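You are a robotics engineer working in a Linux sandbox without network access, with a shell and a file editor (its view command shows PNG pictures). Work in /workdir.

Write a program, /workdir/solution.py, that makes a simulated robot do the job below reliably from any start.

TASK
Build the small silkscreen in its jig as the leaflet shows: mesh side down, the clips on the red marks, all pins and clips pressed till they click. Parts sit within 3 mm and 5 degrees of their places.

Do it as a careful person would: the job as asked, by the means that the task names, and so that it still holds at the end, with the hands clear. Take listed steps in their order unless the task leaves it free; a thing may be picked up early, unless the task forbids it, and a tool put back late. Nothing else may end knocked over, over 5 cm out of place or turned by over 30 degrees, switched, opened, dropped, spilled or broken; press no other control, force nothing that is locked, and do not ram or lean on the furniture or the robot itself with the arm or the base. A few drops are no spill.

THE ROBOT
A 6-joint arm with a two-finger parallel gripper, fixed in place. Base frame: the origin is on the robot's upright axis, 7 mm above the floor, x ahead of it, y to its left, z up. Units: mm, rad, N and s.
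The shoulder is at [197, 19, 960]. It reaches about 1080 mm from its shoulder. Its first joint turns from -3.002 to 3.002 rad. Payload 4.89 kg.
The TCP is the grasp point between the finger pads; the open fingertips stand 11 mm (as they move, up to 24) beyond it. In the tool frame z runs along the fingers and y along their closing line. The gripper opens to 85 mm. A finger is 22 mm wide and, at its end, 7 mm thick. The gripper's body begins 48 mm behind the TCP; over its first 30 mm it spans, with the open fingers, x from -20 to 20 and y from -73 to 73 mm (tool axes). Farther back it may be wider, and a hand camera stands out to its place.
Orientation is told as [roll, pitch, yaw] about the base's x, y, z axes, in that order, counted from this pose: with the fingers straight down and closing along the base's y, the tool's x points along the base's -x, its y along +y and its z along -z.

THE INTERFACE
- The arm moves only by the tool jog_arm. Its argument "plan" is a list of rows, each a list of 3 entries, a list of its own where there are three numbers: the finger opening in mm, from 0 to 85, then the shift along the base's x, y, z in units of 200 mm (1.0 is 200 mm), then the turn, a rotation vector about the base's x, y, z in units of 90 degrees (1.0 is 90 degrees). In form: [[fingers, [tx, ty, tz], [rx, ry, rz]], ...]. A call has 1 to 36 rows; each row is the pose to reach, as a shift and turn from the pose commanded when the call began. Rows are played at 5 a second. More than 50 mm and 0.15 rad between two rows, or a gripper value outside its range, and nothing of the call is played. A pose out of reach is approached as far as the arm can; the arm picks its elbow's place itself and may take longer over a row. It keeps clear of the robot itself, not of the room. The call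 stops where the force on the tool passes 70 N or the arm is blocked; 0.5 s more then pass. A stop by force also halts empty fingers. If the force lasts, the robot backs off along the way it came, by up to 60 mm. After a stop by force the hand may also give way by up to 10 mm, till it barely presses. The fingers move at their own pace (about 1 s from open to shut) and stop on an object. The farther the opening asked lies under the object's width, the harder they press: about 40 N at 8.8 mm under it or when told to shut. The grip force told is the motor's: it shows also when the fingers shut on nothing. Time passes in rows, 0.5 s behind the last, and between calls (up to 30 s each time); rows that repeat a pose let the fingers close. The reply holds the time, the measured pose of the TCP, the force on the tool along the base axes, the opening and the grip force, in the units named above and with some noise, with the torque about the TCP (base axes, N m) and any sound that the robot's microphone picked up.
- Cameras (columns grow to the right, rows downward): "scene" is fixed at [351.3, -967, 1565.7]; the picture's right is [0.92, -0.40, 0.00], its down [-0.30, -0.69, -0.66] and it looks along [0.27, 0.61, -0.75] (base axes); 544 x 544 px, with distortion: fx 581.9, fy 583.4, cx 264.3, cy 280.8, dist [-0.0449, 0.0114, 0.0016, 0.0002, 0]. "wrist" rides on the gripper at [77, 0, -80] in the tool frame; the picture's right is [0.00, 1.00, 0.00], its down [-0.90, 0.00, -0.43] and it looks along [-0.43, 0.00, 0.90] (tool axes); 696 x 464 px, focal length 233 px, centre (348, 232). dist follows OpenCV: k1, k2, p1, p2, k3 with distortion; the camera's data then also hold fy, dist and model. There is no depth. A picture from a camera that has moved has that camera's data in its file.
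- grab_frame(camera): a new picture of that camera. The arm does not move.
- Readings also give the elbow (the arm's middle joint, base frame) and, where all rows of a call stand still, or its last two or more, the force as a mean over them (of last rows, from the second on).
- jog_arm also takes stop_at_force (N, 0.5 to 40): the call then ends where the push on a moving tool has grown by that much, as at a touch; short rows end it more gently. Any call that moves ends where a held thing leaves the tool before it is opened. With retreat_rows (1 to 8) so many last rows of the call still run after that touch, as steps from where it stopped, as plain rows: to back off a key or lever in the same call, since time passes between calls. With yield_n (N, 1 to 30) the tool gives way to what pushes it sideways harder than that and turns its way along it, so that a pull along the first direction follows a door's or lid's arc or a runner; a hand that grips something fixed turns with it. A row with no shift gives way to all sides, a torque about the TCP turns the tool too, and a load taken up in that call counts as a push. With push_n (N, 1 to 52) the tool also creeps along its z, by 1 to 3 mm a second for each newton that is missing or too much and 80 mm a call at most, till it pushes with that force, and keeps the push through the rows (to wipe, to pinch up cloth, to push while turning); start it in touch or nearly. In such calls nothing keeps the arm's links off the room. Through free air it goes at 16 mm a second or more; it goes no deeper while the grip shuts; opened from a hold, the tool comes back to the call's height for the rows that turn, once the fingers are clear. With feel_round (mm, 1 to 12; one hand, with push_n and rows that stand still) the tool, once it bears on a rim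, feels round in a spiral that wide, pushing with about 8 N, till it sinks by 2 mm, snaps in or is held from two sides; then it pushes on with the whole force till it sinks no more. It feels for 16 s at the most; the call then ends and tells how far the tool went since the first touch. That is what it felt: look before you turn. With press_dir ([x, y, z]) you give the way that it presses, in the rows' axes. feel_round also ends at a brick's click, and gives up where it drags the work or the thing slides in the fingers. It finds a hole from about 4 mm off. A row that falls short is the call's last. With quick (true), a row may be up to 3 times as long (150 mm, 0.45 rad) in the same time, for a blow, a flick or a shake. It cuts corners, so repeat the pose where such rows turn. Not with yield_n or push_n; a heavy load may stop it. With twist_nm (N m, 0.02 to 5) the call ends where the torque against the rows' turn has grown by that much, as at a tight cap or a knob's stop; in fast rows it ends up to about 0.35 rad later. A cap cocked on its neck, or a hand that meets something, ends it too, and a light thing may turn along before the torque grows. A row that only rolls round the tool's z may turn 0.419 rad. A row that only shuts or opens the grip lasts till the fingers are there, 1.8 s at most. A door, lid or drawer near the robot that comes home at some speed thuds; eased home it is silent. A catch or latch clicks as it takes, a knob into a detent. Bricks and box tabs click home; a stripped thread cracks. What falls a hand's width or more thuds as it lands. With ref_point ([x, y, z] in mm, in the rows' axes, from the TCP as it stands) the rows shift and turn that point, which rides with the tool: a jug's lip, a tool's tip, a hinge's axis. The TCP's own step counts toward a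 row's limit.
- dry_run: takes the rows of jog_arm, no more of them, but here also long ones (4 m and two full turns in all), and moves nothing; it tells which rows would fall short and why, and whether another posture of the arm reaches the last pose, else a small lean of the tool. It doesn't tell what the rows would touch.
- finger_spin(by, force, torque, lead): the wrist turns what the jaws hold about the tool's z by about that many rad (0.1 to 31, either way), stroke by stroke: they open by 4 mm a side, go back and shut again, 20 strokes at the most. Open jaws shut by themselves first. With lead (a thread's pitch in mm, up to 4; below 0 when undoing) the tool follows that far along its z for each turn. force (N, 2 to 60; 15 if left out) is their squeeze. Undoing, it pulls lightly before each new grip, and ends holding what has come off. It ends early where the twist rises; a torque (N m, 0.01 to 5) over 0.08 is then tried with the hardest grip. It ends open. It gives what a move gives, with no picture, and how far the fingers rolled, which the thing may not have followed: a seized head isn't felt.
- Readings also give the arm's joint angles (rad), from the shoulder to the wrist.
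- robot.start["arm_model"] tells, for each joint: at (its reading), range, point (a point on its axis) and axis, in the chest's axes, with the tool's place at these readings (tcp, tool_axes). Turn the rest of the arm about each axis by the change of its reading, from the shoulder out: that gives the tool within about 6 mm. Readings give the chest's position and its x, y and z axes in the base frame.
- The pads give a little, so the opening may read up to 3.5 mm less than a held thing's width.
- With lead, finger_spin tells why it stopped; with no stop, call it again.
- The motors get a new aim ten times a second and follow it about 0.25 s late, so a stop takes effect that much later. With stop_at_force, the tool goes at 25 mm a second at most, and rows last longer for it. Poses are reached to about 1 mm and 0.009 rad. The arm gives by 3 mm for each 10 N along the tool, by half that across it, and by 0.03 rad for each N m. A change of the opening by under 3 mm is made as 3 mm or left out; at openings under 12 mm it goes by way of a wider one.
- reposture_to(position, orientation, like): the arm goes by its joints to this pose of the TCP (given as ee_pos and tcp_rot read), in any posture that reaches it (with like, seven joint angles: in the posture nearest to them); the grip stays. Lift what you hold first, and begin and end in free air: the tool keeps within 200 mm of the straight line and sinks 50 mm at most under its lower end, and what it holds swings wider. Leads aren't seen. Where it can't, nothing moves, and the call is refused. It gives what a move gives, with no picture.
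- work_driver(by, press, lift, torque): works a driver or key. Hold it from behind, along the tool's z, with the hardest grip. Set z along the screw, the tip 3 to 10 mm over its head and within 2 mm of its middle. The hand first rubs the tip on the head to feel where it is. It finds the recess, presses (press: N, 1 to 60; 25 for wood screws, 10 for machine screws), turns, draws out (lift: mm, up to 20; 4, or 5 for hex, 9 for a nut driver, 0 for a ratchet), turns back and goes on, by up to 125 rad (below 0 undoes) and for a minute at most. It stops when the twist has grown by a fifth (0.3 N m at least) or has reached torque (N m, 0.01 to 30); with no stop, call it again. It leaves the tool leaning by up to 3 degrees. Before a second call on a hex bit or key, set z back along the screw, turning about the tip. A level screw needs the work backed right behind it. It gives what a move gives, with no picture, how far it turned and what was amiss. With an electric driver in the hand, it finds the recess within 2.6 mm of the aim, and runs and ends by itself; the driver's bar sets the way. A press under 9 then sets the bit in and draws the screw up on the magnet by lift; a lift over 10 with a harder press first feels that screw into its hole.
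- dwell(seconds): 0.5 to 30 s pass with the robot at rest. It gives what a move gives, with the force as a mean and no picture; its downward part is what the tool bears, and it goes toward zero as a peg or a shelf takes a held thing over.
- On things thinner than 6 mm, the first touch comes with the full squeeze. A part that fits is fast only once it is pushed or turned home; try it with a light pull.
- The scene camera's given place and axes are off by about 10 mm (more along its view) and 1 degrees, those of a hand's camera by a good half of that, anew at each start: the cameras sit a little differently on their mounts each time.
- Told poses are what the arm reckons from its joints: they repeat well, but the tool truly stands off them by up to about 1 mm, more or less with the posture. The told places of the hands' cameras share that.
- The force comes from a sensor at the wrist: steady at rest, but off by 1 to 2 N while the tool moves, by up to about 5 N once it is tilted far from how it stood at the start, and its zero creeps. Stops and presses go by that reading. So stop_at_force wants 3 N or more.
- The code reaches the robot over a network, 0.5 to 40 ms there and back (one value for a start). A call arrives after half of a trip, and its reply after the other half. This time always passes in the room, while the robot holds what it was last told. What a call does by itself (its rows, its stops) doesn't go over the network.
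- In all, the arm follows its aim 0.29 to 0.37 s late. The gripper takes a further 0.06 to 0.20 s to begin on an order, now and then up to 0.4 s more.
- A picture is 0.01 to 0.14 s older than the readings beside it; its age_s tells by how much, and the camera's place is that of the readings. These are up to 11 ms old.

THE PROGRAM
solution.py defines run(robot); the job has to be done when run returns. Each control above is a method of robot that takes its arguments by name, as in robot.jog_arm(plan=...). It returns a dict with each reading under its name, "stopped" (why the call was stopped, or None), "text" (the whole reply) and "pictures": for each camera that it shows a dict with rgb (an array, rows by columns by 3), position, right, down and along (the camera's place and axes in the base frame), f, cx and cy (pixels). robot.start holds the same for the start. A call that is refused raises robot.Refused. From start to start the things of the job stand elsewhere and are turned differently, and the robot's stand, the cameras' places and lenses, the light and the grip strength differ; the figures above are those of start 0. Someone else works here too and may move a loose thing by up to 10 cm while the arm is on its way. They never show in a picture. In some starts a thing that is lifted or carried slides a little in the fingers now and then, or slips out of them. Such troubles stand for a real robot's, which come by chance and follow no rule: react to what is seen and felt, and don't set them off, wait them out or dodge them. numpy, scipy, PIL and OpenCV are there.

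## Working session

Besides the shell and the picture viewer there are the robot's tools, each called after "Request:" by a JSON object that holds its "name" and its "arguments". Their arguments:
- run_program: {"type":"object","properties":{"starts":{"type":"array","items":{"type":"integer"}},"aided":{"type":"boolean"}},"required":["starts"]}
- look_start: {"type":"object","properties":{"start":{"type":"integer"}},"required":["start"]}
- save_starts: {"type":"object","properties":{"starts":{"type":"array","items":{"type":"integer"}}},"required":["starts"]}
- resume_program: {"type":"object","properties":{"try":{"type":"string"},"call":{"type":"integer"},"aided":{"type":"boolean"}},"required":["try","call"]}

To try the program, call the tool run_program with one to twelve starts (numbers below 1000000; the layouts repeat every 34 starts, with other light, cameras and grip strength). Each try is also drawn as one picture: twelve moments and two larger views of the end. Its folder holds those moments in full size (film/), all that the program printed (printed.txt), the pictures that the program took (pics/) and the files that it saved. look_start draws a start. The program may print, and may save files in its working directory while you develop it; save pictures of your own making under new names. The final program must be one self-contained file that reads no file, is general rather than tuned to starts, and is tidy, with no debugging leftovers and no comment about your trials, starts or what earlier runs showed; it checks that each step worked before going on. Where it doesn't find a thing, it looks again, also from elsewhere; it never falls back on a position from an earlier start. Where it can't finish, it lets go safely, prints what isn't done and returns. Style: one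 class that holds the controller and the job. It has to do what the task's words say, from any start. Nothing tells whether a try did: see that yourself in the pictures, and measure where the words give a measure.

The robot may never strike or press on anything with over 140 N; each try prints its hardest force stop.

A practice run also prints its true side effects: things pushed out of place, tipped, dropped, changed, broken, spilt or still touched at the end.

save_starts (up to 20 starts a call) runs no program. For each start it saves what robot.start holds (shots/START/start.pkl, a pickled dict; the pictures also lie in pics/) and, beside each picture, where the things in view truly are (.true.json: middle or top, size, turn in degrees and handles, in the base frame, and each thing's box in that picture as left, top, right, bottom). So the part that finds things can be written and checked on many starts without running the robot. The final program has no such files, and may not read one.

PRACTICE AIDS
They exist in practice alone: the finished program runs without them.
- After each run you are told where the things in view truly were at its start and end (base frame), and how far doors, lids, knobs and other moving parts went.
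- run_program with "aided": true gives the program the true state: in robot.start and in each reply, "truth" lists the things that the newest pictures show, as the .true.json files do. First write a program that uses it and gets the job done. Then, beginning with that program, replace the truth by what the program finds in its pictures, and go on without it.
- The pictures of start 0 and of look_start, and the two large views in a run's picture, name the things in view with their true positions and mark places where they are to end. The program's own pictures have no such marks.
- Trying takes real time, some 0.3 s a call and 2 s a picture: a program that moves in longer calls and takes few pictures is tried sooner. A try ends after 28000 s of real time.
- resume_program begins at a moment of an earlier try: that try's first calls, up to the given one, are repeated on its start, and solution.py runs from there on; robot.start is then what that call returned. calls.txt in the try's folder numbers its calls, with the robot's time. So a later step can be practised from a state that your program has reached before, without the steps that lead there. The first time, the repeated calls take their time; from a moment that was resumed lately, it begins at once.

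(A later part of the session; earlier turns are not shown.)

```bash
cd /workdir && cat src/d_vision.py src/e_detect.py src/f_grasp.py
```

```text
# ---- Pictures ----

MIX = np.array([[0.58, 1.6, 1.0], [0.58, -1.6, 1.0], [0.58, 0.0, -2.0]], np.float32)
UNMIX = np.linalg.inv(MIX)


def make_view(picture, tool=None, opening=0.0, mount=np.eye(4)):
    """A picture with its camera, its colours evened out for edge finding, and where the hand leaves it free."""
    smooth = cv2.GaussianBlur(picture["rgb"].astype(np.float32), (0, 0), 0.6)
    told = pose(picture["position"], np.array([picture["right"], picture["down"], picture["along"]]).T)
    view = SimpleNamespace(rgb=smooth, tones=np.sqrt(smooth + 5) @ MIX, told=told, camera=told @ mount, tool=tool,
                           focal=np.array([picture["f"], picture.get("fy", picture["f"])]), dist=picture.get("dist"),
                           centre=np.array([picture["cx"], picture["cy"]]), free=np.zeros(smooth.shape[:2], np.uint8))
    view.free[3:-3, 3:-3] = 1
    if tool is not None:
        view.free[-45:] = 0
        signs = np.array(list(itertools.product(SIGNS, repeat=3)))
        for part in moved(tool, hand_boxes(opening)[:-3]):
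            corners = project(view, part[3] + (signs * (part[4] + 1.0)) @ part[:3])
            cv2.fillConvexPoly(view.free, cv2.convexHull(np.clip(corners, -3000, 3000).astype(np.int32)), 0)
    return view


def project(view, points):
    local = apply(inverse(view.camera), points)
    flat = local[..., :2] / np.maximum(local[..., 2:], 1.0)
    if view.dist is not None:
        square = np.minimum((flat ** 2).sum(axis=-1, keepdims=True), 1.0)
        flat = flat * (1 + view.dist[0] * square + view.dist[1] * square ** 2)
    return flat * view.focal + view.centre


def sample(image, pixels):
    flat = pixels.reshape(len(pixels), -1, 2).astype(np.float32)
    values = cv2.remap(image, flat, None, cv2.INTER_LINEAR, borderMode=cv2.BORDER_REPLICATE)
    return values.reshape(pixels.shape[:-1] + image.shape[2:])


def rectify(view, image, frame, xs, ys):
    """The image as it lies on the x-y plane of a frame, and where on that plane it is valid."""
    grid = np.dstack([*np.meshgrid(xs, ys), np.zeros((len(ys), len(xs)))])
    pixels = project(view, apply(frame, grid))
    return sample(image, pixels), sample(view.free, pixels) > 0


def spot_jig(view, middle, reach, step):
    """The best match, on the level of middle, for four green guides round a plain board."""
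    xs = np.arange(-reach, reach + step, step)
    image, valid = rectify(view, np.log(view.rgb + 8), pose(middle), xs, xs)
    valid = valid.astype(np.float32)
    green, warm = (image[..., 1] - image[..., 0]) * valid, (image[..., 0] - image[..., 2]) * valid
    grid = np.dstack(np.meshgrid(*[np.arange(-140, 141, step)] * 2))

    def mean(values, mask):
        return cv2.filter2D(values, -1, (mask / mask.sum()).astype(np.float32), borderType=cv2.BORDER_CONSTANT)

    best = (-np.inf, None)
    for angle in np.radians(np.arange(0, 180, step)):
        x, y = np.moveaxis(grid @ rot(Z * angle)[:2, :2], 2, 0)
        guides = (abs(x) < 119) & (abs(y) < 94) & (abs(x) > 75) & (abs(y) > 50) & ((abs(x) > 106) | (abs(y) > 81))
        board = (abs(x) < 100) & (abs(y) < 75)
        level = mean(green, board)
        spread = np.sqrt(np.maximum(mean(green ** 2, board) - level ** 2, 0))
        score = np.min([mean(green, guides & (x * s > 0) & (y * t > 0)) for s, t in CORNERS], axis=0) - level - 2 * spread
        score = np.minimum(score, mean(warm, board) - mean(warm, guides)) * (mean(valid, board | guides) > 0.97)
        row, column = np.unravel_index(score.argmax(), score.shape)
        if score[row, column] > best[0]:
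            place = middle + np.array([xs[column], xs[row], 0])
            outward = (rot(Z * angle) @ Y) @ (place - 60 * X) > 0
            best = (score[row, column], pose(place, Z * (angle if outward else angle - np.pi)))
    return best


def trace(view, item, radius, blockers):
    """Looks within radius pixels of each visible edge sample of a thing for an edge in the picture."""
    eye = view.camera[:3, 3]
    own_eye = apply(inverse(item.pose), eye)
    if item.kind == "pin":
        edges = pin_outline(own_eye)
    else:
        edges = SHAPES[item.kind].edges
        edges = edges[(unit(own_eye - edges[:, 0]) * edges[:, 2]).sum(axis=1) > 0.3]
        blockers = np.concatenate([blockers, bulk([item])])
    if len(edges) < 4:
        return None
    points = apply(item.pose, edges[:, 0])
    keep = (sample(view.free, project(view, points)) > 0) & ((points - eye) @ view.camera[:3, 2] > 30)
    keep[keep] = ~hidden(eye, points[keep], blockers)
    if keep.sum() < 4:
        return None
    edges, points = edges[keep], points[keep]
    pixels = project(view, points)
    along = unit(project(view, points + 0.3 * edges[:, 1] @ item.pose[:3, :3].T) - pixels)
    across = along[:, ::-1] * (-1, 1)
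    offsets = np.arange(-radius - 1.5, radius + 1.51, 0.5)
    spots = pixels[:, None, None] + offsets[:, None, None] * across[:, None, None] \
        + np.array([-1.2, 0, 1.2])[:, None] * along[:, None, None]
    profile = sample(view.tones, spots).mean(axis=2)
    slope, offsets = np.linalg.norm(profile[:, 2:] - profile[:, :-2], axis=2), offsets[2:-2]
    before, middle, after = slope[:, :-2], slope[:, 1:-1], slope[:, 2:]
    peaks = np.where((middle >= before) & (middle >= after), middle, 0)
    pick = np.arange(len(points)), np.argmax(np.sqrt(peaks) * np.exp(-(offsets / radius) ** 2), axis=1)
    bend = np.minimum(before[pick] - 2 * middle[pick] + after[pick], -1e-6)
    miss = offsets[pick[1]] + np.clip(0.25 * (before[pick] - after[pick]) / bend, -0.5, 0.5)
    local = apply(inverse(view.camera), points)
    pull = np.c_[across, -(across * local[:, :2]).sum(axis=1) / local[:, 2]] * view.focal[0] / local[:, 2:]
    return SimpleNamespace(edges=edges, points=points, local=local, pull=pull, miss=miss, strength=peaks[pick])


def evidence(view, item, radius, blockers):
    """Normal equations of one view for a twist of the thing and a twist of the camera on its mount."""
    seen = trace(view, item, radius, blockers)
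    if seen is None:
        return np.zeros((12, 12)), np.zeros(12)
    pull = seen.pull @ view.camera[:3, :3].T
    rows = np.c_[pull, np.cross(seen.points - item.pose[:3, 3], pull), -seen.pull, -np.cross(seen.local, seen.pull)]
    weights = np.clip(seen.strength / 0.5 - 0.4, 0, 1) / (1 + (seen.miss / (0.3 * radius)) ** 2) / (0.35 * radius) ** 2
    matrix, vector = rows.T @ (rows * weights[:, None]), rows.T @ (weights * seen.miss)
    wobble = np.diag(np.repeat([0.15, 0.0004], 3) ** -2.0)
    share = matrix[:, 6:] @ np.linalg.inv(matrix[6:, 6:] + wobble)
    return matrix - share @ matrix[6:], vector - share @ vector[6:]


def fit(item, views, spread, radii, blockers=NO_BOXES, axes=np.eye(3)):
    """Moves a thing onto its edges in the views. spread: how far it may be off along and about axes."""
    start, frame = item.pose, np.kron(np.eye(2), axes)
    prior = frame @ np.diag(np.asarray(spread, float) ** -2) @ frame.T
    for radius in radii:
        matrix, vector = map(sum, zip(*[evidence(view, item, radius, blockers) for view in views]))
        item.pose = nudged(item.pose, np.linalg.solve(matrix[:6, :6] + prior, vector[:6] - prior @ difference(item.pose, start)))


def support(item, views, blockers=NO_BOXES):
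    """How well a thing's visible edges, its length and both its ends alike, lie on edges in the views (0 to 1)."""
    seen = [found for found in (trace(view, item, 1.5, blockers) for view in views) if found]
    if not seen:
        return 0.0
    edges, strength, miss = (np.concatenate([getattr(found, key) for found in seen]) for key in ("edges", "strength", "miss"))
    hits = np.clip(strength / 0.5 - 0.4, 0, 1) * np.exp(-(miss / 0.9) ** 2)
    group = edges[:, 0, 2] < -0.1 if item.kind == "pin" else np.sign(edges[:, 0, 0]) * (abs(edges[:, 1, 0]) < 0.99)
    shares = [hits[group == value].mean() for value in np.unique(group) if (group == value).sum() >= 6]
    return float((hits.mean() + min(shares, default=0.0)) / 2)


# ---- Finding parts ----

def pin_rest(tilt):
    """A pin with its head on the ground, tilted from head up; the tip points along -x."""
    return pose((0, 0, 8 * np.sin(tilt) + max(0.0, -HEAD_HEIGHT * np.cos(tilt))), tilt * Y)


PIN_LYING, PIN_STANDING = pin_rest(1.326), pin_rest(np.pi)
PIN_TILTS = (1.326, 1.6, 1.86)
RESTS = {"panel": [pose()], "long bar": [pose()], "short bar": [pose()], "clip": [pose()], "pin": [PIN_LYING, PIN_STANDING]}

# Where a thing shows its colour, and its bounds of lightness, redness and yellowness against the jig's board.
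COLOURS = {"jig": ([(x, y, 0) for x in (-60, -20, 20, 60) for y in (-40, 0, 40)], None, None),
           "long bar": ([(x, 0, 18) for x in range(-50, 51, 20)], (-0.3, -0.25, -1), (1, 0.2, 1)),
           "short bar": ([(x, 0, 18) for x in range(-50, 51, 20)], (-0.9, -0.05, -1), (0.15, 0.45, 1)),
           "panel": ([(x, y, 1) for x in (-40, 0, 40) for y in (-20, 20)], (-1, -0.4, -0.05), (1, 0.1, 2)),
           "clip": ([(x, y, 14) for x in (-10, 0, 10) for y in (-5, 5)], (-2, 0.3, -2), (1, 2, 1)),
           "pin": ([(0, 0, 4), (0, 0, 7)], (-2.5, -0.5, -1.5), (-0.1, 0.05, 0.1))}


def plan_maps(views, frame, xs, ys):
    """Edge directions (as doubled angles) and log colours on a plane, averaged over the views."""
    edges, colours, total = 0.0, 0.0, 1e-4
    for view in views:
        image, valid = rectify(view, view.tones, frame, xs, ys)
        eye = apply(inverse(frame), view.camera[:3, 3])
        square = (xs - eye[0]) ** 2 + (ys[:, None] - eye[1]) ** 2 + eye[2] ** 2
        weight = (cv2.erode(valid.astype(np.uint8), np.ones((3, 3))) * (eye[2] * 250 / square) ** 2.5).astype(np.float32)[..., None]
        right, up = cv2.Sobel(image, -1, 1, 0, scale=0.25), cv2.Sobel(image, -1, 0, 1, scale=0.25)
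        xx, xy, yy = ((a * b).sum(axis=2) for a, b in ((right, right), (right, up), (up, up)))
        edges = edges + weight * np.dstack([xx - yy, 2 * xy]) / (xx + yy + 0.8)[..., None]
        colours = colours + weight * np.log(np.maximum(image @ UNMIX, 3) ** 2)
        total = total + weight
    return SimpleNamespace(edges=cv2.GaussianBlur(edges / (total + 0.01), (0, 0), 0.7), colours=colours / total, xs=xs, ys=ys)


def spot_leaflet(maps):
    """The best match for the foot of a leaflet, a long step from dark to white."""
    light, step = maps.colours.min(axis=2), maps.xs[1] - maps.xs[0]
    best = (-np.inf, None)
    for angle in range(-30, 31):
        turn = cv2.getRotationMatrix2D((light.shape[1] / 2, light.shape[0] / 2), angle, 1.0)
        level = cv2.blur(cv2.warpAffine(light, turn, light.shape[::-1], borderMode=cv2.BORDER_REPLICATE), (1, 3))
        score = cv2.blur(np.tanh(2 * (level[4:] - level[:-4])), (int(420 / step), 1), borderType=cv2.BORDER_CONSTANT)
        row, column = np.unravel_index(score.argmax(), score.shape)
        if score[row, column] > best[0]:
            x, y = cv2.invertAffineTransform(turn) @ (column, row + 2, 1) * step + (maps.xs[0], maps.ys[0])
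            best = (score[row, column], pose((x, y, 0), Z * np.radians(angle)))
    return best


def top_outline(kind, rest):
    """The edge samples of a resting part that show from above, and the height where they lie."""
    if kind == "pin":
        edges = pin_outline(apply(inverse(rest), 300 * Z + X))
        return apply(rest, edges[:, 0]), edges[:, 1] @ rest[:3, :3].T, 24.0 if rest is PIN_STANDING else 7.0
    edges = SHAPES[kind].edges
    points, tangents, normals = apply(rest, edges[:, 0]), edges[:, 1] @ rest[:3, :3].T, edges[:, 2] @ rest[:3, :3].T
    keep = (normals[:, 2] > 0.9) & (points[:, 2] > points[:, 2].max() - 1)
    return points[keep], tangents[keep], float(np.round(points[keep, 2].max()))


def pin_shading(maps, yaw=None):
    """How much each cell looks like a bright shaft: upright, or with a dark head lying toward yaw."""
    light, step = maps.colours.mean(axis=2), maps.xs[1] - maps.xs[0]

    def at(x, y, blur):
        shift = np.c_[np.eye(2), -(rot(Z * (yaw or 0.0)) @ (x, y, 0))[:2] / step]
        return cv2.warpAffine(cv2.GaussianBlur(light, (0, 0), blur / step), shift, light.shape[::-1], borderMode=cv2.BORDER_REPLICATE)

    if yaw is None:
        return at(0, 0, 1.5) - np.max([at(8 * np.cos(angle), 8 * np.sin(angle), 1.5) for angle in np.arange(8) * np.pi / 4], axis=0)
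    head, shaft = at(6, 0, 2.5), np.minimum(at(-6, 0, 1.2), at(-11, 0, 1.2))
    around = sum(np.clip(at(x, y, 1.5) - head, -0.3, 0.3) for x, y in ((6, 12), (6, -12), (16, 0)))
    return np.clip((shaft - head) / 0.5, 0, 1) * np.clip(0.5 + around / 1.2, 0, 1)


def candidates(maps, kind, rest, count):
    """The best places (x, y, yaw, score) for a resting part on the maps of a plane."""
    points, tangents, _ = top_outline(kind, rest)
    step, reach = maps.xs[1] - maps.xs[0], np.linalg.norm(points[:, :2], axis=1).max()
    half = int(reach / step) + 2
    padded = cv2.copyMakeBorder(maps.edges, half, half, half, half, cv2.BORDER_CONSTANT)
    period = 2 * np.pi if kind == "pin" else np.pi
    best, best_yaw = np.zeros((2,) + maps.edges.shape[:2], np.float32)
    if rest is PIN_STANDING:
        best, period = pin_shading(maps).astype(np.float32), 0.0
    for yaw in np.linspace(0, period, int(period * reach / 3.6), endpoint=False):
        cells = np.round(points @ rot(Z * yaw).T / step).astype(int) + half
        doubled = 2 * (np.arctan2(tangents[:, 1], tangents[:, 0]) + yaw)
        kernel = np.zeros((2 * half + 1, 2 * half + 1, 2), np.float32)
        np.add.at(kernel, (cells[:, 1], cells[:, 0]), -np.c_[np.cos(doubled), np.sin(doubled)] / len(points))
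        score = cv2.matchTemplate(padded, kernel, cv2.TM_CCORR) * (pin_shading(maps, yaw) if kind == "pin" else 1)
        best_yaw[score > best] = yaw
        best = np.maximum(best, score)
    rows, columns = np.nonzero((best >= cv2.dilate(best, np.ones((9, 9)))) & (best > 0.05))
    order = np.argsort(-best[rows, columns])[:count]
    return [(maps.xs[c], maps.ys[r], float(best_yaw[r, c]), best[r, c]) for r, c in zip(rows[order], columns[order])]


def nearest(views, item, count):
    """The views that see a thing best."""
    middle = item.pose[None, :3, 3]
    ranked = sorted(views, key=lambda view: norm(view.camera[:3, 3] - middle) + 150 * (sample(view.free, project(view, middle))[0] == 0))
    return ranked[:count]


def tint(item, points, views, blockers):
    """Lightness, redness and yellowness at points in a thing's frame; NaN if they can't be seen."""
    points, found = apply(item.pose, points), []
    for view in views:
        pixels = project(view, points)
        seen = (sample(view.free, pixels) > 0) & ~hidden(view.camera[:3, 3], points, blockers)
        found += list(np.log(sample(view.rgb, pixels)[seen] + 5))
    red, green, blue = np.median(found, axis=0) if found else [np.nan] * 3
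    return np.array([(red + green + blue) / 3, red - green, green - blue])


def merit(item, views, blockers, board):
    """How sure it is, by edges and by colour against the board's tint, that a part is there (0 to 1)."""
    points, low, high = COLOURS[item.kind]
    colour = tint(item, points, views, blockers)
    sure = support(item, views, blockers) * (1.0 if (low < colour - board).all() and (colour - board < high).all() else 0.4)
    if item.kind == "pin":
        shine = tint(item, [(0, 0, z) for z in (-7, -10, -13)], views, blockers)[0] - colour[0]
        sure *= np.clip(np.nan_to_num(shine) / 0.4, 0.3, 1)
    return sure


def settle(item, views, blockers, board, slack, askew):
    """Fits a part that lies flat or askew to the views, a lying pin from each of its tilts, and rates it."""
    starts, lying = [item.pose], item.kind == "pin" and abs(item.pose[2, 2]) < 0.7
    if lying:
        head = apply(item.pose, (0, 0, 5.5))
        ground = pose(item.pose[:3, 3] - pin_rest(np.arccos(item.pose[2, 2]))[2, 3] * Z, Z * heading(item.pose, 2))
        starts = [ground @ pin_rest(tilt) for tilt in PIN_TILTS]
        starts = [shifted(start, (head - apply(start, (0, 0, 5.5))) * (1, 1, 0)) for start in starts]
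    tries = [thing(item.kind, start) for start in starts]
    for other in tries:
        tilt = 0.15 if askew else 0.06 if lying else 0.01
        radii = [radius for radius in (9, 7, 5, 4, 3, 3, 2, 2, 1.5) if radius <= slack + 1 + 3 * askew]
        fit(other, views, (slack, slack, 4.0 if askew else 0.5, tilt, tilt, 0.2), radii, blockers)
        if lying:
            other.pose = pose(other.pose[:3, 3], Z * heading(other.pose, 2)) @ pose(turn=np.arccos(other.pose[2, 2]) * Y)
        other.merit = merit(other, views, blockers, board)
    best = max(tries, key=lambda other: other.merit)
    item.pose, item.merit, item.askew = best.pose, best.merit, askew


# ---- Grasps ----

def pinches(item):
    """Where a part can be pinched: point and closing line in its frame, width, the pads' depth under the point, cost."""
    if item.kind == "pin":
        up = item.pose[2, :3]
        depth = 8 * norm(up[:2]) + 5.5 * abs(up[2]) - 1.6
        lines = [rot(Z * angle) @ X for angle in np.arange(6) * np.pi / 6] if abs(up[2]) > 0.9 else [unit(np.cross(up, Z))]
        return [(6.5 * Z, line, 16.0, depth + up[2] - less, less / 2) for line in lines for less in (0, 2)]
    if item.kind == "clip":
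        return [(7.5 * Z, line, width, depth, 5.5 - depth) for line, width in ((X, 36.2), (Y, 24.0)) for depth in (5.0, 1.0)]
    if item.kind == "panel":
        return [(np.array([x, s * 54.15, 16]), Y, 6.1, 5.0, abs(x) / 40) for s in SIGNS for x in (0, -16, 16, -32, 32)] \
            + [(np.array([s * 79.15, y, 16]), X, 6.1, 5.0, 1 + abs(y) / 20) for s in SIGNS for y in (0, -16, 16)]
    return [(np.array([x, 0, 10]), Y, 22.0, depth, abs(x) / 40 + (6 - depth) / 6) for x in (0, -14, 14, -28, 28, -42, 42) for depth in (6.0, -2.0)]


def grasps(item):
    """The ways to take a part as it lies, each with the tool's pose in the part's frame."""
    found = []
    leans = np.arange(-0.84, 0.85, 0.12) if item.kind == "pin" else (0.0, 0.2, -0.2, 0.4, -0.4, 0.6, -0.6)
    for (point, line, width, depth, cost), lean, flip in itertools.product(pinches(item), leans, SIGNS):
        line = flip * item.pose[:3, :3] @ line
        if abs(line[2]) < 0.5:
            along = rot(line * lean) @ unit(line * line[2] - Z)
            axes = np.c_[np.cross(line, along), line, along]
            sine, cosine = abs(np.sin(lean)), np.cos(lean)
            aside = np.clip(11 - (depth - 5 * cosine) / max(sine, 1e-6), 0, 6) * (lean != 0)
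            inside = (depth - (11 - aside) * sine) / cosine
            spot = np.array([-np.sign(axes[2, 0]) * aside, 0, fingertip(width) - inside])
            tool = pose(apply(item.pose, point) - axes @ spot, axes)
            found.append(SimpleNamespace(tool=inverse(item.pose) @ tool, width=width, exact=True, cost=cost + (item.kind == "pin" and axes[:, 0] @ item.pose[:3, 2] > 0)))
    return found


def rough_grasps(item):
    """Pinches from any side that hold a part well enough to fetch it out of a tight or far spot."""
    points, found = apply(item.pose, SHAPES[item.kind].edges[:, 0]), []
    middle, ground = points.mean(axis=0), points[:, 2].min()
    leans = [lean for lean in np.arange(0, 1.0, 0.14) if posture(tool_pose(middle + 20 * Z, 0, lean * outward(middle))).stretch < FULL_STRETCH]
    for yaw, lean, aside, lift in itertools.product(np.arange(24) * np.pi / 12, leans[:4], range(-15, 16, 3), (1.6, 5.0)):
        tool = tool_pose(middle, yaw, lean * outward(middle))
        local = (points - middle) @ tool[:3, :3]
        between_pads = local[abs(local[:, 0] - aside) < 12, 1]
        if len(between_pads) < 10 or np.ptp(between_pads) > 50:
            continue
        width, centre = np.ptp(between_pads), (between_pads.min() + between_pads.max()) / 2
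        lowest = apply(tool, [(aside + s * 11, centre + t * (width / 2 + 12), fingertip(width)) for s, t in CORNERS])[:, 2].min()
        shift = np.array([aside, centre, (ground + lift - lowest) / tool[2, 2]])
        local = local - shift
        margin = np.minimum(11 - abs(local[:, 0]), fingertip(width) + 1 - local[:, 2])
        left, right = ((margin > 2.5) & (s * local[:, 1] > width / 2 - 0.7) for s in SIGNS)
        if left.any() and right.any():
            skew = np.linalg.norm(local[left, None, ::2] - local[right, ::2], axis=2).min() / width
            if skew < 0.4:
                cost = 1.0 + 4 * skew + max(0.0, 5 - min(margin[left].max(), margin[right].max())) / 2
                found.append(SimpleNamespace(tool=inverse(item.pose) @ tool @ pose(shift), width=width, exact=False, cost=cost))
    return found


def twins(kind, place):
    """The poses in which a part looks the same as at place."""
    return [place @ pose(turn=Z * angle) for angle in np.linspace(0, 2 * np.pi, 24 if kind == "pin" else 2, endpoint=False)]
```

```bash
cd /workdir && cat src/k_motion.py src/l_look.py src/m_find.py
```

```text
class Trouble(Exception):
    """A step didn't work out."""


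class Builder:
    """The controller and the job."""

    def __init__(self, robot):
        self.robot, self.clicks = robot, 0
        self.read(robot.start)
        self.aim, self.opening = self.tool, 85.0
        self.mount = np.eye(4)
        self.jig = self.rack = self.board = self.held = self.grip = None
        self.leaflets, self.loose, self.built, self.doubted = [], [], [], []
        self.chance = np.random.default_rng(0)
        self.setbacks = 0

    # ---- Moving ----

    def read(self, reply):
        self.reply = reply
        self.tool = pose(reply["ee_pos"], Rotation.from_euler("xyz", reply["tcp_rot"]).as_matrix() @ DOWN)
        self.force = np.array(reply.get("mean force", reply["wrist_force"]), float)
        self.width = reply["width"]
        self.clicks += "snap" in reply.get("text", "").partition("heard")[2]

    def play(self, poses, **options):
        """Runs through the poses, one a row. False if the arm was stopped or fell short."""
        while poses:
            turns = np.cumsum([norm(rotvec(b @ inverse(a))) for a, b in zip([self.aim] + poses, poses[:36])])
            count = int((turns < 2.9).sum())
            twists = [difference(row, self.aim) for row in poses[:count]]
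            plan = [[float(self.opening), (twist[:3] / 200).tolist(), (twist[3:] / (np.pi / 2)).tolist()] for twist in twists]
            self.read(self.robot.jog_arm(plan=plan, **options))
            self.aim, poses = poses[count - 1], poses[count:]
            off = difference(self.tool, self.aim)
            if self.reply["stopped"] or "push_n" in options or (norm(off[:3]) > 12 and not poses):
                self.aim = self.tool
                return False
        return True

    def go(self, *goals, step=47.0, **options):
        """Moves straight from goal to goal and comes to rest."""
        poses = [row for a, b in zip((self.aim,) + goals, goals) for row in between(a, b, step)]
        arrived = self.play(poses + poses[-1:], **options)
        if arrived and norm(self.force) < 2.5:
            off, slack = difference(self.tool, self.aim), np.repeat([0.75, 0.0065], 3)
            self.aim = nudged(self.aim, off - np.clip(off, -slack, slack))
        return arrived

    def set_fingers(self, opening):
        self.opening = opening
        self.play([self.aim] * 2)

    def at_jig(self, x, y, z=0.0, yaw=0.0):
        return self.jig.pose @ pose((x, y, z), Z * yaw)

    def bench(self):
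        return self.jig.pose[2, 3] - BOARD

    def things(self, *without):
        return [item for item in [self.jig, self.rack] + self.loose + self.built if all(item is not other for other in without)]

    def vacancies(self, kind):
        """The numbers of the places that still wait for a part of this kind."""
        return [slot for slot in range(len(PLACES[kind])) if not any((item.kind, item.slot) == (kind, slot) for item in self.built)]

    def obstacles(self, *without):
        """Boxes for all that stands in the way, but for the things named; the last one is the bench."""
        table = moved(self.jig.pose, [box((-2000, 2000), (-340, 900), (-300, -BOARD))])
        return np.concatenate([bulk(self.things(*without)), self.leaflets, table])

    def room(self, tool, obstacles, load=True):
        """How far arm, hand and what it holds stay from the obstacles; very low if out of reach."""
        if not posture(tool).feasible:
            return -100.0
        boxes = [moved(tool, hand_boxes(max(self.opening, self.width))), arm_boxes(tool)]
        if self.held and load:
            boxes.append(moved(tool @ self.grip, SHAPES[self.held.kind].boxes))
        return gaps(np.concatenate(boxes), obstacles).min()

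    def travel(self, goal, opening=None):
        """Goes to a pose in free air by the lowest way that keeps clear of everything."""
        obstacles, start = self.obstacles(), self.aim
        obstacles[-1, 3] += 10 * Z
        self.opening = self.opening if opening is None else opening
        need = min(14.0, self.room(start, obstacles) - 1.5, self.room(goal, obstacles) - 1.5)
        front = self.at_jig(0, -130)[:3, 3]

        def raised(tool, height, inward):
            return shifted(tool, height * Z + inward * unit((front - tool[:3, 3]) * (1, 1, 0)))

        ways = [[goal]] + [[raised(start, *lift), raised(goal, *lift), goal]
                           for lift in ((25, 0), (50, 15), (90, 40), (60, 120), (140, 90))]
        halfway = tool_pose(front + 190 * Z, (lean_and_yaw(start)[1] + lean_and_yaw(goal)[1]) / 2)
        ways += [[raised(start, *lift), halfway, raised(goal, *lift), goal] for lift in ((40, 10), (90, 60))]
        best = (-np.inf, None)
        for way in ways:
            room = min(self.room(row, obstacles) for a, b in zip([start] + way, way) for row in between(a, b, 25.0))
            best = max(best, (room, way), key=lambda entry: entry[0])
            if room >= need:
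                break
        if best[0] < min(need, 2.0):
            raise Trouble("no free way")
        if not self.go(*best[1]):
            raise Trouble("stopped on the way")

    # ---- Looking ----

    def snap(self):
        picture = self.robot.grab_frame(camera="wrist")["pictures"]["wrist"]
        return make_view(picture, self.tool, self.width, self.mount)

    def look_at(self, point, distance, yaws, lean=np.zeros(3)):
        """Takes a picture of a point, leaning outward as far as the reach asks for."""
        obstacles, now = self.obstacles(), lean_and_yaw(self.aim)[1]
        for extra in np.arange(0, 1.0, 0.14):
            tools = [tool_pose(point, yaw, lean + extra * outward(point)) @ pose((0.14 * distance - 76, 0, 80 - distance)) for yaw in yaws]
            tools = [tool for tool in tools if self.room(tool, obstacles) > 15]
            if tools:
                self.travel(min(tools, key=lambda tool: abs(lean_and_yaw(tool)[1] - now)))
                return self.snap()
        return None

    def settle_on(self, place):
        """Takes a rough place for the jig, and until they are seen, usual places for rack and leaflets."""
        self.jig = thing("jig", place)
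        self.rack = thing("rack", self.at_jig(*RACK_AT, -BOARD))
        self.leaflets = [leaflet_box(self.at_jig(0, 130, -BOARD), 900)]

    def find_jig(self):
        """Spots the jig with the scene camera and pins it down with the hand's camera."""
        picture, home = self.robot.start["pictures"]["scene"], self.aim
        for swing in (0.7, -0.7, 1.3, -1.3, 0.0):
            score, place = spot_jig(make_view(picture), (BENCH_GUESS + 15) * Z, 1100, 4.0)
            if score > 0.1:
                self.settle_on(shifted(place, -5 * Z))
                view = self.look_at(self.at_jig(0, -15)[:3, 3], 290, [heading(place) + np.pi / 2])
                found = view and max((spot_jig(view, place[:3, 3] + rise * Z, 220, 2.5) for rise in (-14, 0, 14)), key=lambda entry: entry[0])
                if found and found[0] > 0.05:
                    self.jig.pose = shifted(found[1], -8 * Z)
                    fit(self.jig, [view], (8, 8, 15, 0.015, 0.015, 0.05), (9, 8, 6, 5, 4, 3, 2, 1.5))
                    if support(self.jig, [view]) > 0.45:
                        self.settle_on(pose(self.jig.pose[:3, 3], Z * heading(self.jig.pose)))
                        return view
                self.travel(home)
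            aside = pose(60 * X) @ pose(turn=Z * swing) @ pose(-60 * X) @ shifted(home, 60 * Z)
            if posture(aside).feasible:
                self.go(aside, stop_at_force=15)
            picture = self.robot.grab_frame(camera="scene")["pictures"]["scene"]
        raise Trouble("the jig was not found")

    def adjust(self, views, radii, height_spread):
        """Fits the jig's place and the camera's seat on the hand together."""
        spread = np.array([20, 20, height_spread, 1e-5, 1e-5, 0.1, 6, 6, 12, 0.015, 0.015, 0.015])
        start = self.jig.pose
        for radius in radii:
            matrix, vector = map(sum, zip(*[evidence(view, self.jig, radius, bulk(self.loose)) for view in views]))
            gone = np.r_[difference(self.jig.pose, start), difference(self.mount, np.eye(4))]
            change = np.linalg.solve(matrix + np.diag(spread ** -2), vector - gone * spread ** -2)
            self.jig.pose, self.mount = nudged(self.jig.pose, change[:6]), self.mount @ pose(change[6:9], change[9:])
            for view in views:
                view.camera = view.told @ self.mount

    def calibrate(self, first):
        """Learns the camera's seat from views of the jig all round, and the jig's height by touch."""
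        views = [first]
        for turn, distance, lean in ((0.8, 200, 0.0), (2.2, 180, 0.0), (-0.8, 190, 0.3), (-2.2, 170, 0.0)):
            yaw = posture(first.tool).swing + turn
            view = self.look_at(self.at_jig(0, -10)[:3, 3], distance, [yaw], lean * self.jig.pose[:3, 0])
            if view:
                views.append(view)
                self.adjust(views, (14, 12, 9, 7, 5, 3, 2)[len(views) > 2:], 20)
        for x in (0, -55, 55):
            touch = tool_pose(self.at_jig(x, -30, fingertip(0) - PAD_GIVE)[:3, 3], lean_and_yaw(self.aim)[1])
            self.travel(shifted(touch, 30 * Z), 0.0)
            self.set_fingers(0.0)
            touched = not self.go(shifted(touch, -20 * Z), step=4.0, stop_at_force=4)
            rise = self.tool[2, 3] - touch[2, 3]
            self.go(shifted(self.aim, 50 * Z))
            if touched and abs(rise) < 12:
                self.jig.pose = shifted(self.jig.pose, rise * Z)
                self.mount = shifted(self.mount, rise * first.told[2, :3])
                for view in views:
                    view.camera = view.told @ self.mount
                self.adjust(views, (4, 3, 2, 1.5, 1.5), 0.01)
                if support(self.jig, views) > 0.45:
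                    self.settle_on(self.jig.pose)
                    return views
        raise Trouble("the jig could not be measured")

    def survey(self, spots, distance=270):
        """Pictures of the bench from above some spots, given in the jig's frame."""
        self.opening = 85.0
        yaw = heading(self.jig.pose) + np.pi / 2
        views = [self.look_at(self.at_jig(x, y, -BOARD)[:3, 3], distance, [yaw]) for x, y in spots]
        return [view for view in views if view]

    def find(self, views, levels):
        """Looks in the views for the parts still missing, lying on some levels over the bench."""
        xs, ys, maps = np.arange(-470, 470, 1.5), np.arange(-320, 260, 1.5), {}
        for kind, rests in RESTS.items():
            wanted, options, known = self.missing(kind), [], bulk(self.things())
            for level, rest in itertools.product(levels, rests if wanted else []):
                height = level + top_outline(kind, rest)[2]
                if height not in maps:
                    maps[height] = plan_maps(views, self.at_jig(0, 0, height - BOARD), xs, ys)
                for x, y, yaw, score in candidates(maps[height], kind, rest, 24 if kind == "pin" else 10):
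                    item = thing(kind, self.at_jig(x, y, level - BOARD, yaw) @ rest)
                    if gaps(bulk([item])[:1], known).min() > -5:
                        settle(item, nearest(views, item, 4), known, self.board, 3, level > 0)
                        item.merit *= 0.6 ** sum(norm(item.pose[:3, 3] - spot) < 8 for spot in self.doubted)
                        options.append(item)
            for item in sorted(options, key=lambda item: -item.merit):
                if self.missing(kind) and item.merit > SURE[kind] and gaps(bulk([item]), bulk(self.things())).min() > -3:
                    self.loose.append(item)

    def missing(self, kind):
        return len(self.vacancies(kind)) - sum(item.kind == kind for item in self.loose)

    def first_look(self):
        """Measures the jig, the leaflet and the parts."""
        close = self.calibrate(self.find_jig())
        views, ground = self.survey(SURVEY, 245), self.at_jig(0, 0, -BOARD)
        self.adjust(close + views, (2, 1.5, 1.5), 0.01)
        self.settle_on(self.jig.pose)
        self.board = tint(self.jig, COLOURS["jig"][0], views, NO_BOXES)
        score, foot = spot_leaflet(plan_maps(views, ground, np.arange(-470, 470, 1.5), np.arange(40, 290, 1.5)))
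        if score > 0.5:
            self.leaflets = [leaflet_box(ground @ foot)] + [leaflet_box(self.at_jig(x, 105, -BOARD), 300) for x in (640, -760)]
        self.find(views, [0.0])

    def look_again(self):
        """Looks the bench over anew, from other spots each time, and closely where the hand is."""
        here = apply(inverse(self.jig.pose), self.tool[:3, 3])[:2]
        spots = [here + offset for offset in ((-45, -35), (45, -35), (45, 35), (-45, 35))]
        views = self.survey(spots, 190) + self.survey(np.array(SURVEY) + self.chance.uniform(-25, 25, 2), 245)
        self.loose = []
        self.find(views, [0.0])
        if any(self.missing(kind) for kind in PLACES):
            self.find(views, [4.0, 9.0, 16.0, 22.0, 29.0])
        log("found", [(item.kind[:2], round(item.merit, 2)) for item in self.loose], "missing", [kind for kind in PLACES if self.missing(kind)], views[0].n, views[-1].n)
```

```bash
cd /workdir && cat src/n_job.py src/o_job.py dev/log.py dev/mk.sh
```

```text
    # ---- Planning ----

    def strain(self, tool, width, obstacles):
        """The cost of having the hand at a pose round something of that width, and the opening that fits there."""
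        arm, lean = posture(tool), 1 + tool[2, 2]
        if lean > 0.55 or not (arm.feasible and posture(shifted(tool, HOVER * Z)).feasible) or gaps(arm_boxes(tool), obstacles).min() < 10:
            return np.inf, width
        best = (np.inf, width)
        for spare in (16, 10, 6):
            boxes = moved(tool, np.concatenate([hand_boxes(width)[:2], hand_boxes(width + spare)]))
            free = gaps(boxes, obstacles) - np.repeat([0, 1, 5], [4, 8, 3])
            if free.min() > 0.6:
                near = min(free[4:].min(), gaps(boxes[:4], obstacles[:-1]).min())
                best = min(best, ((16 - spare) / 12 + max(0.0, 4 - near) ** 2 / 6, width + spare))
                if near > 3:
                    break
        return best[0] + lean + 12 * lean ** 2 + max(0.0, abs(arm.roll) - 2.4) + max(0.0, arm.stretch - 780) / 30, best[1]

    def plan(self, item, options, goals):
        """The cheapest of some grasps of a part with which it can be let go at one of the goals."""
        obstacles, best = self.obstacles(item), SimpleNamespace(cost=np.inf)
        for grasp in options:
            cost, grasp.opening = self.strain(item.pose @ grasp.tool, grasp.width, obstacles)
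            grasp.cost += cost + self.chance.uniform(0, min(self.setbacks, 4) / 2)
        for grasp, goal in itertools.product(sorted(options, key=lambda grasp: grasp.cost), goals):
            if grasp.cost + goal.cost < best.cost - 0.05:
                cost, release = self.strain(goal.pose @ grasp.tool, grasp.width, obstacles)
                if grasp.cost + goal.cost + cost < best.cost:
                    best = SimpleNamespace(cost=grasp.cost + goal.cost + cost, grasp=grasp, goal=goal, release=release)
        return best

    def place_of(self, kind, slot):
        """Where a part belongs, going by the parts that it has to fit."""
        place = self.jig.pose @ PLACES[kind][slot]
        bars = [bar for bar in self.built if bar.kind.endswith("bar")]
        if kind == "pin":
            holes = [apply(bar.pose, (x, 0, BAR_HEIGHT)) for bar in bars if bar.kind == "short bar" for x in (-69, 69)]
            return shifted(place, (min(holes, key=lambda hole: norm(hole - place[:3, 3])) - place[:3, 3]) * (1, 1, 0))
        if kind.endswith("bar"):
            return shifted(place, 0.45 * unit(place[:3, 3] - self.jig.pose[:3, 3]))
        return self.frame() @ PLACES[kind][slot]

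    def frame(self):
        """The jig's frame, shifted and turned to where the four bars lie in it."""
        bars = [bar for bar in self.built if bar.kind.endswith("bar")]
        offsets = [apply(inverse(self.jig.pose), bar.pose[:3, 3]) - PLACES[bar.kind][bar.slot][:3, 3] for bar in bars]
        turns = [wrap(2 * (heading(bar.pose) - heading(self.jig.pose @ PLACES[bar.kind][bar.slot]))) / 2 for bar in bars]
        return self.at_jig(*np.mean(offsets, axis=0)[:2], 0.0, np.mean(turns))

    def goals(self, kind):
        return [SimpleNamespace(pose=shifted(twin, LET_GO[kind] * Z), slot=slot, cost=0.0)
                for slot in self.vacancies(kind) for twin in twins(kind, self.place_of(kind, slot))]

    def stages(self, item):
        """Poses on a free spot of the bench from which a part is easy to take: laid down well, or as it lies."""
        size = np.linalg.norm(SHAPES[item.kind].edges[:, 0, :2], axis=1).max()
        spots = np.array([self.at_jig(x, y, -BOARD)[:3, 3] for x in range(-280, 281, 15) for y in range(-195, 61, 15) if y - size > -230])
        free = gaps(np.array([beam(spot, spot + 2 * Z, X, 1) for spot in spots]), self.obstacles()[:-1], size + 60)
        spot = spots[np.argmax(free - abs(np.linalg.norm(spots[:, :2], axis=1) - 620) / 10)]
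        pin, lowest = item.kind == "pin", apply(item.pose, SHAPES[item.kind].edges[:, 0])[:, 2].min()
        as_it_lies = pose((0, 0, item.pose[2, 3] - lowest), rot(-Z * heading(item.pose, 2 * pin)) @ item.pose[:3, :3])
        rests = [(as_it_lies, 3.0 * (item.pose[2, 2] < -0.7))] + [(twin, 0.0) for twin in twins(item.kind, PIN_LYING if pin else pose())
                                                                if abs(twin[2, 1]) < 0.01 or abs(item.pose[2, 2]) > 0.9]
        return [SimpleNamespace(pose=pose(spot + lift * Z, Z * (np.arctan2(-spot[1], -spot[0]) + turn)) @ rest, slot=None, cost=cost + abs(turn) / 2 + lift / 4)
                for turn in (0, 0.6, -0.6, 1.2, -1.2) for lift in (1, 4, 7) for rest, cost in rests]

    def detour(self, item):
        way = self.plan(item, grasps(item), self.stages(item))
        if way.cost > 2.0:
            way = min(way, self.plan(item, rough_grasps(item), self.stages(item)), key=lambda option: option.cost)
        way.cost += 4.0
        return way

    def choose(self, item):
        """The best way for a part: straight to a place, or to a spot where it can be taken better."""
        way = self.plan(item, grasps(item), self.goals(item.kind))
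        return way if way.cost < 5.5 + 3 * item.fetched else min(way, self.detour(item), key=lambda option: option.cost)

    # ---- Taking and placing ----

    def close_ups(self, item):
        """Two pictures of a part from opposite sides."""
        pin = item.kind == "pin"
        middle, yaw = apply(item.pose, (0, 0, 0 if pin else 10)), heading(item.pose, 2 * pin) + np.pi / 2
        yaws = sorted([yaw, yaw + np.pi], key=lambda yaw: abs(wrap(yaw - lean_and_yaw(self.aim)[1])))
        views = [self.look_at(middle, 140 if pin or item.kind == "clip" else 190, [yaw + turn for turn in turns])
                 for yaw, turns in zip(yaws, ((0,), (0,)))]
        views = [view for view in views if view]
        if len(views) < 2:
            views += [view for view in [self.look_at(middle, 170, yaw + np.pi / 2 + np.array([0, np.pi]))] if view]
        if not views:
            raise Trouble(f"a {item.kind} can't be looked at")
        return views

    def inspect(self, item):
        """Measures a loose part from close by."""
        spot, views = item.pose[:3, 3], self.close_ups(item)
        settle(item, views, bulk(self.things(item)), self.board, 6, item.askew)
        log("inspect", item.kind, [v.n for v in views], "merit %.2f" % item.merit, "tilt %.1f" % np.degrees(np.arccos(item.pose[2, 2])), apply(inverse(self.jig.pose), item.pose[:3, 3]), true(self, item))
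        if item.merit < max(SURE[item.kind], 0.36):
            self.doubted.append(spot)
            raise Trouble(f"a {item.kind} isn't where it was")
        if item.kind == "pin" and not item.askew:
            for tilt in PIN_TILTS[:2]:
                if abs(np.arccos(item.pose[2, 2]) - tilt) < 0.11:
                    item.pose = pose(item.pose[:3, 3], Z * heading(item.pose, 2)) @ pose(turn=tilt * Y)

    def take(self, item, grasp):
        """Picks a part up after a last look at it."""
        self.travel(backed(item.pose @ grasp.tool, HOVER), grasp.opening)
        view, blockers, before = self.snap(), bulk(self.things(item)), item.pose
        fit(item, [view], (1.0, 1.0, 0.2, 0.003, 0.003, 0.02), (3, 2, 1.5), blockers)
        log("  hover", view.n, difference(item.pose, before)[:3], "support %.2f" % support(item, [view], blockers))
        if support(item, [view], blockers) < 0.25:
            raise Trouble(f"a {item.kind} was moved")
        tool = item.pose @ grasp.tool
        self.go(backed(tool, 22))
        self.go(tool, step=6.0, stop_at_force=6)
        short = self.tool[2, 3] - tool[2, 3]
        if short > 2.0:
            raise Trouble(f"the fingers met something beside a {item.kind}")
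        grip, nominal = inverse(self.tool) @ item.pose, inverse(grasp.tool)
        self.set_fingers(0.0)
        log("  shut", "short %.1f" % short, self.width, self.reply["gripper_force"])
        if self.width < 3.0 or (grasp.exact and abs(self.width - grasp.width) > 2.5):
            self.set_fingers(grasp.opening)
            raise Trouble(f"the fingers missed a {item.kind}")
        self.grip = nudged(nominal, difference(grip, nominal) * (1, 0, 1, 0, 1, 0))
        self.held, item.grasp, item.source = item, grasp, self.aim
        self.loose = [other for other in self.loose if other is not item]
        self.go(shifted(self.aim, 26 * Z))
        self.check_grip()

    def holding(self):
        return self.held is not None and self.width > 3.0

    def check_grip(self):
        """Makes sure that the part is still held, and follows it if it has slid in the fingers."""
        if not self.holding():
            raise Trouble(f"a {self.held.kind} slipped out")
        if not self.held.grasp.exact:
            return
        if abs(self.width - self.held.grasp.width) > 2.5:
            raise Trouble(f"a {self.held.kind} has turned in the fingers")
        view, tries = self.snap(), []
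        for slide, turn in ((0, 0), (4, 0), (2, 0.2), (2, -0.2), (8, 0)):
            other = thing(self.held.kind, nudged(self.tool @ self.grip, np.r_[-slide * Z, turn * self.tool[:3, 1]]))
            fit(other, [view], (2.0, 0.3, 2.0, 0.01, 0.1, 0.01), (7, 5, 4, 3, 2, 1.5, 1.5), axes=self.tool[:3, :3])
            tries.append((support(other, [view]) + 0.08 * (slide == 0), inverse(self.tool) @ other.pose))
        sure, grip = max(tries, key=lambda entry: entry[0])
        slid = difference(grip, self.grip)
        self.held.pose = self.tool @ self.grip
        log("  in hand", view.n, slid[[0, 2, 4]], "sure %.2f" % sure, "w %.1f" % self.width, true(self, self.held))
        if sure > 0.45 and (norm(slid[:3]) > 1.6 or abs(slid[4]) > (0.08 if self.held.kind in ("pin", "clip") else 0.02)):
            self.grip = nudged(self.grip, slid * (1, 0, 1, 0, 1, 0))
            log("  SLID")

    def let_go(self, opening):
        self.held = None
        self.set_fingers(opening)
        self.go(backed(self.aim, HOVER))

    def put(self, way):
        """Lowers the held part to its goal, trying close beside where it doesn't enter, and lets go."""
        item, goal = self.held, way.goal
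        self.travel(shifted(goal.pose, 22 * Z) @ inverse(self.grip))
        along = unit((goal.pose @ inverse(self.grip))[:3, 1 if item.kind == "clip" else 0] * (1, 1, 0))
        step = 1.8 if item.kind == "pin" else 1.1
        for ahead, aside in ((0, 0), (1, 0), (-1, 0), (0, 1), (0, -1), (2, 0), (-2, 0)):
            self.check_grip()
            tool = shifted(goal.pose, step * (ahead * along + aside * np.cross(Z, along))) @ inverse(self.grip)
            self.go(shifted(tool, 15 * Z))
            self.go(shifted(tool, -1.0 * Z), step=3.0, stop_at_force=8)
            short = self.tool[2, 3] - tool[2, 3]
            log("  put", (ahead, aside), "short %.1f" % short, difference(self.tool, tool)[:2], self.force, heard(self))
            if not self.holding():
                raise Trouble(f"a {item.kind} slipped out")
            if short < ENTERED[item.kind] or goal.slot is None:
                item.pose = self.tool @ self.grip
                return self.let_go(way.release)
            self.go(shifted(tool, 18 * Z))
        raise Trouble(f"a {item.kind} didn't go in")

    def press(self, point, force):
        """Presses down with the shut fingertips on a point; gives how high over it they first touched."""
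        obstacles, now = self.obstacles(), lean_and_yaw(self.aim)[1]
        tools = [tool_pose(point + (fingertip(0) - PAD_GIVE) * Z, heading(self.jig.pose) + turn) for turn in np.arange(4) * np.pi / 2]
        tool = min(tools, key=lambda tool: self.strain(shifted(tool, 6 * Z), 0.0, obstacles)[0] + abs(lean_and_yaw(tool)[1] - now) / 4)
        self.travel(shifted(tool, 22 * Z), 0.0)
        self.set_fingers(0.0)
        self.go(shifted(tool, -4 * Z), step=4.0, stop_at_force=4)
        height = self.tool[2, 3] - tool[2, 3]
        if height > -3:
            self.play([self.aim] * 14, push_n=force)
        log("  press", force, "touch %.1f" % height, "end", difference(self.tool, tool)[:3], heard(self))
        self.go(shifted(tool, 22 * Z))
        return height

    def seated(self, item):
        """Measures a bar or the panel in the jig; true if it lies flat in its place."""
        place = min(twins(item.kind, self.jig.pose @ PLACES[item.kind][item.slot]), key=lambda twin: norm(rotvec(twin @ inverse(item.pose))))
        views, blockers, half = self.close_ups(item), bulk(self.things(item)), SHAPES[item.kind].boxes[0, 4]
        corners = [(s * half[0], t * half[1] * (item.kind == "panel"), 10) for s, t in CORNERS]
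        tries = [thing(item.kind, shifted(place, lift * Z)) for lift in (0, 5, 10)]
        for other in tries:
            fit(other, views, (2, 2, 4, 0.06, 0.06, 0.03), (7, 5, 4, 3, 2, 1.5), blockers)
            other.merit = support(other, views, blockers)
        best = max(tries, key=lambda other: other.merit)
        off = apply(best.pose, corners) - apply(place, corners)
        log("  sits", [v.n for v in views], apply(inverse(self.jig.pose), best.pose[:3, 3]), off[:, 2], "support %.2f" % best.merit)
        item.pose, item.high = best.pose, apply(best.pose, np.array(corners)[off[:, 2] > off[:, 2].max() - 2].mean(axis=0) * (0.85, 0.92, 2))
        return best.merit > 0.4 and abs(off[:, 2]).max() < 2.0 and abs(off[:, :2]).max() < 3.0

    def click(self, item, clicks):
        """Presses a pin or a clip till it has clicked."""
        top = apply(item.pose, (0, 0, HEAD_HEIGHT if item.kind == "pin" else CLIP_HEIGHT))
        inward = -np.sign(PLACES[item.kind][item.slot][1, 3]) * self.jig.pose[:3, 1]
        for offset in (0, 0) if item.kind == "pin" else (3, 10, -8):
            if self.clicks == clicks and self.press(top + offset * inward, 52) < -3:
                break
        return self.clicks > clicks

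    def add(self, kind):
        """Brings one part of a kind to its place, or at least to a spot from where it can get there."""
        items = sorted((item for item in self.loose if item.kind == kind), key=lambda item: -item.merit)
        for item in items:
            self.inspect(item)
            way = self.choose(item)
            if way.cost < np.inf:
                break
        else:
            raise Trouble(f"no {kind} can be taken")
        log("  way cost %.1f slot" % way.cost, way.goal.slot, "lean %.0f/%.0f" % tuple(np.degrees(np.arccos(-(p @ way.grasp.tool)[2, 2])) for p in (item.pose, way.goal.pose)), "cam", "low" if way.grasp.tool[2, 0] > 0 else "high", way.grasp.opening, way.release, "" if way.grasp.exact else "ROUGH")
        self.take(item, way.grasp)
        clicks = self.clicks
        self.put(way)
        item.slot, item.askew = way.goal.slot, False
        if item.slot is None:
            item.pose = shifted(way.goal.pose, (self.bench() - apply(way.goal.pose, SHAPES[kind].edges[:, 0])[:, 2].min()) * Z)
            item.merit, item.fetched = 1.0, item.fetched + 1
            return self.loose.append(item)
        self.built.append(item)
        if kind in ("pin", "clip"):
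            item.pose = shifted(way.goal.pose, -LET_GO[kind] * Z)
            done = self.click(item, clicks)
        else:
            done = self.seated(item)
            if not done:
                self.press(item.high, 10)
                done = self.seated(item)
        if not done:
            self.built.pop()
            raise Trouble(f"a {kind} doesn't sit in its place")
        if kind == "pin" and not self.vacancies(kind):
            for bar in self.built[:4]:
                self.seated(bar)

    def back_off(self):
        """Lifts the hand clear, and lays back what it still holds."""
        self.go(shifted(self.aim, 30 * Z), stop_at_force=20)
        if self.holding():
            self.travel(shifted(self.held.source, 30 * Z))
            self.go(self.held.source, step=4.0, stop_at_force=5)
            self.let_go(self.held.grasp.opening)
        self.held = None

    def build(self):
        self.first_look()
        for kind in PLACES:
            self.setbacks = 0
            while self.vacancies(kind):
                try:
                    self.add(kind)
                except Trouble as trouble:
                    log("TROUBLE", trouble, self.reply["stopped"], heard(self), apply(inverse(self.jig.pose), self.tool[:3, 3]))
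                    self.setbacks += 1
                    self.back_off()
                    if self.setbacks > 3:
                        raise
                    self.look_again()
        self.go(shifted(self.aim, 100 * Z))
        log("DONE")


def run(robot):
    builder = Builder(robot)
    try:
        builder.build()
    except Trouble as trouble:
        log("GAVE UP", trouble)
        print("Not done:", trouble)


# ---- dev ----
import pickle as _pk, time as _tm, re as _re
_count=[0]
_B=[None]
def _logsnap(self):
    _B[0]=self
    r=self.robot.grab_frame(camera="wrist"); picture=r["pictures"]["wrist"]; self.truth=r.get('truth')
    v=make_view(picture,self.tool,self.width,self.mount); v.n=_count[0]
    W=[(t.kind,t.pose,getattr(t,'slot',None)) for t in self.things() if t is not None]
    _pk.dump(dict(pic=picture,tool=self.tool,width=self.width,mount=self.mount,t=self.reply['t'],truth=self.truth,world=W,held=self.held and self.held.kind,grip=self.grip),open('v%03d.pkl'%_count[0],'wb')); _count[0]+=1
    return v
Builder.snap=_logsnap
np.set_printoptions(precision=2,suppress=True,linewidth=170)
def log(*a):
    with open('log.txt','a') as f: print('%4.0f'%(_B[0].reply['t'] if _B[0] else 0),*[np.round(x,3) if isinstance(x,np.ndarray) else x for x in a if not (isinstance(x,str) and x=='')],file=f)
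def heard(b):
    return ' '.join(l for l in b.reply['text'].split('\n') if _re.search('sound|heard|click|thud',l))
_KIND={'long frame bar':'long bar','short frame bar':'short bar','yellow mesh panel':'panel','corner pin':'pin','red frame clip':'clip'}
def true(b,item):
    T=getattr(b,'truth',None)
    if not T: return ''
    if isinstance(T,dict): T=T.get('things') or sum([v if isinstance(v,list) else v.get('things',[]) for v in T.values()],[])
    m=apply(item.pose,{'pin':(0,0,-3.5),'clip':(0,0,7.3)}.get(item.kind,(0,0,10)))
    c=[(norm(np.array(t['centre'])-m),i) for i,t in enumerate(T) if _KIND.get(t['name'])==item.kind]
    if not c: return 'T none'
    t=T[min(c)[1]]
    return 'T %s tilt %s/%.0f'%(np.round(np.array(t['centre'])-m,1),t['tilt'],np.degrees(np.arccos(np.clip(item.pose[2,2],-1,1))))
def restore(robot,run,n):
    r=_pk.load(open(f'/workdir/runs/{run}/v{n:03d}.pkl','rb'))
    if 'ee_pos' not in robot.start: robot.start=robot.dwell(seconds=0.5)
    b=Builder(robot); _B[0]=b; b.mount=r['mount']; b.settle_on(r['world'][0][1]); b.opening=b.width
    b.leaflets=[leaflet_box(b.at_jig(0,140,-9))]
    for k,p,slot in r['world'][2:]:
        t=thing(k,p); t.slot=slot; t.merit=0.5
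        (b.loose if slot is None else b.built).append(t)
    if r['held']: b.held=thing(r['held'],r['tool']@r['grip']); b.grip=r['grip']; b.opening=max(0,b.width-10)
    return b
#!/bin/bash
cd /workdir; cat src/*.py "$@" > solution.py; python -c "import ast;ast.parse(open('solution.py').read())" && wc -l solution.py
```

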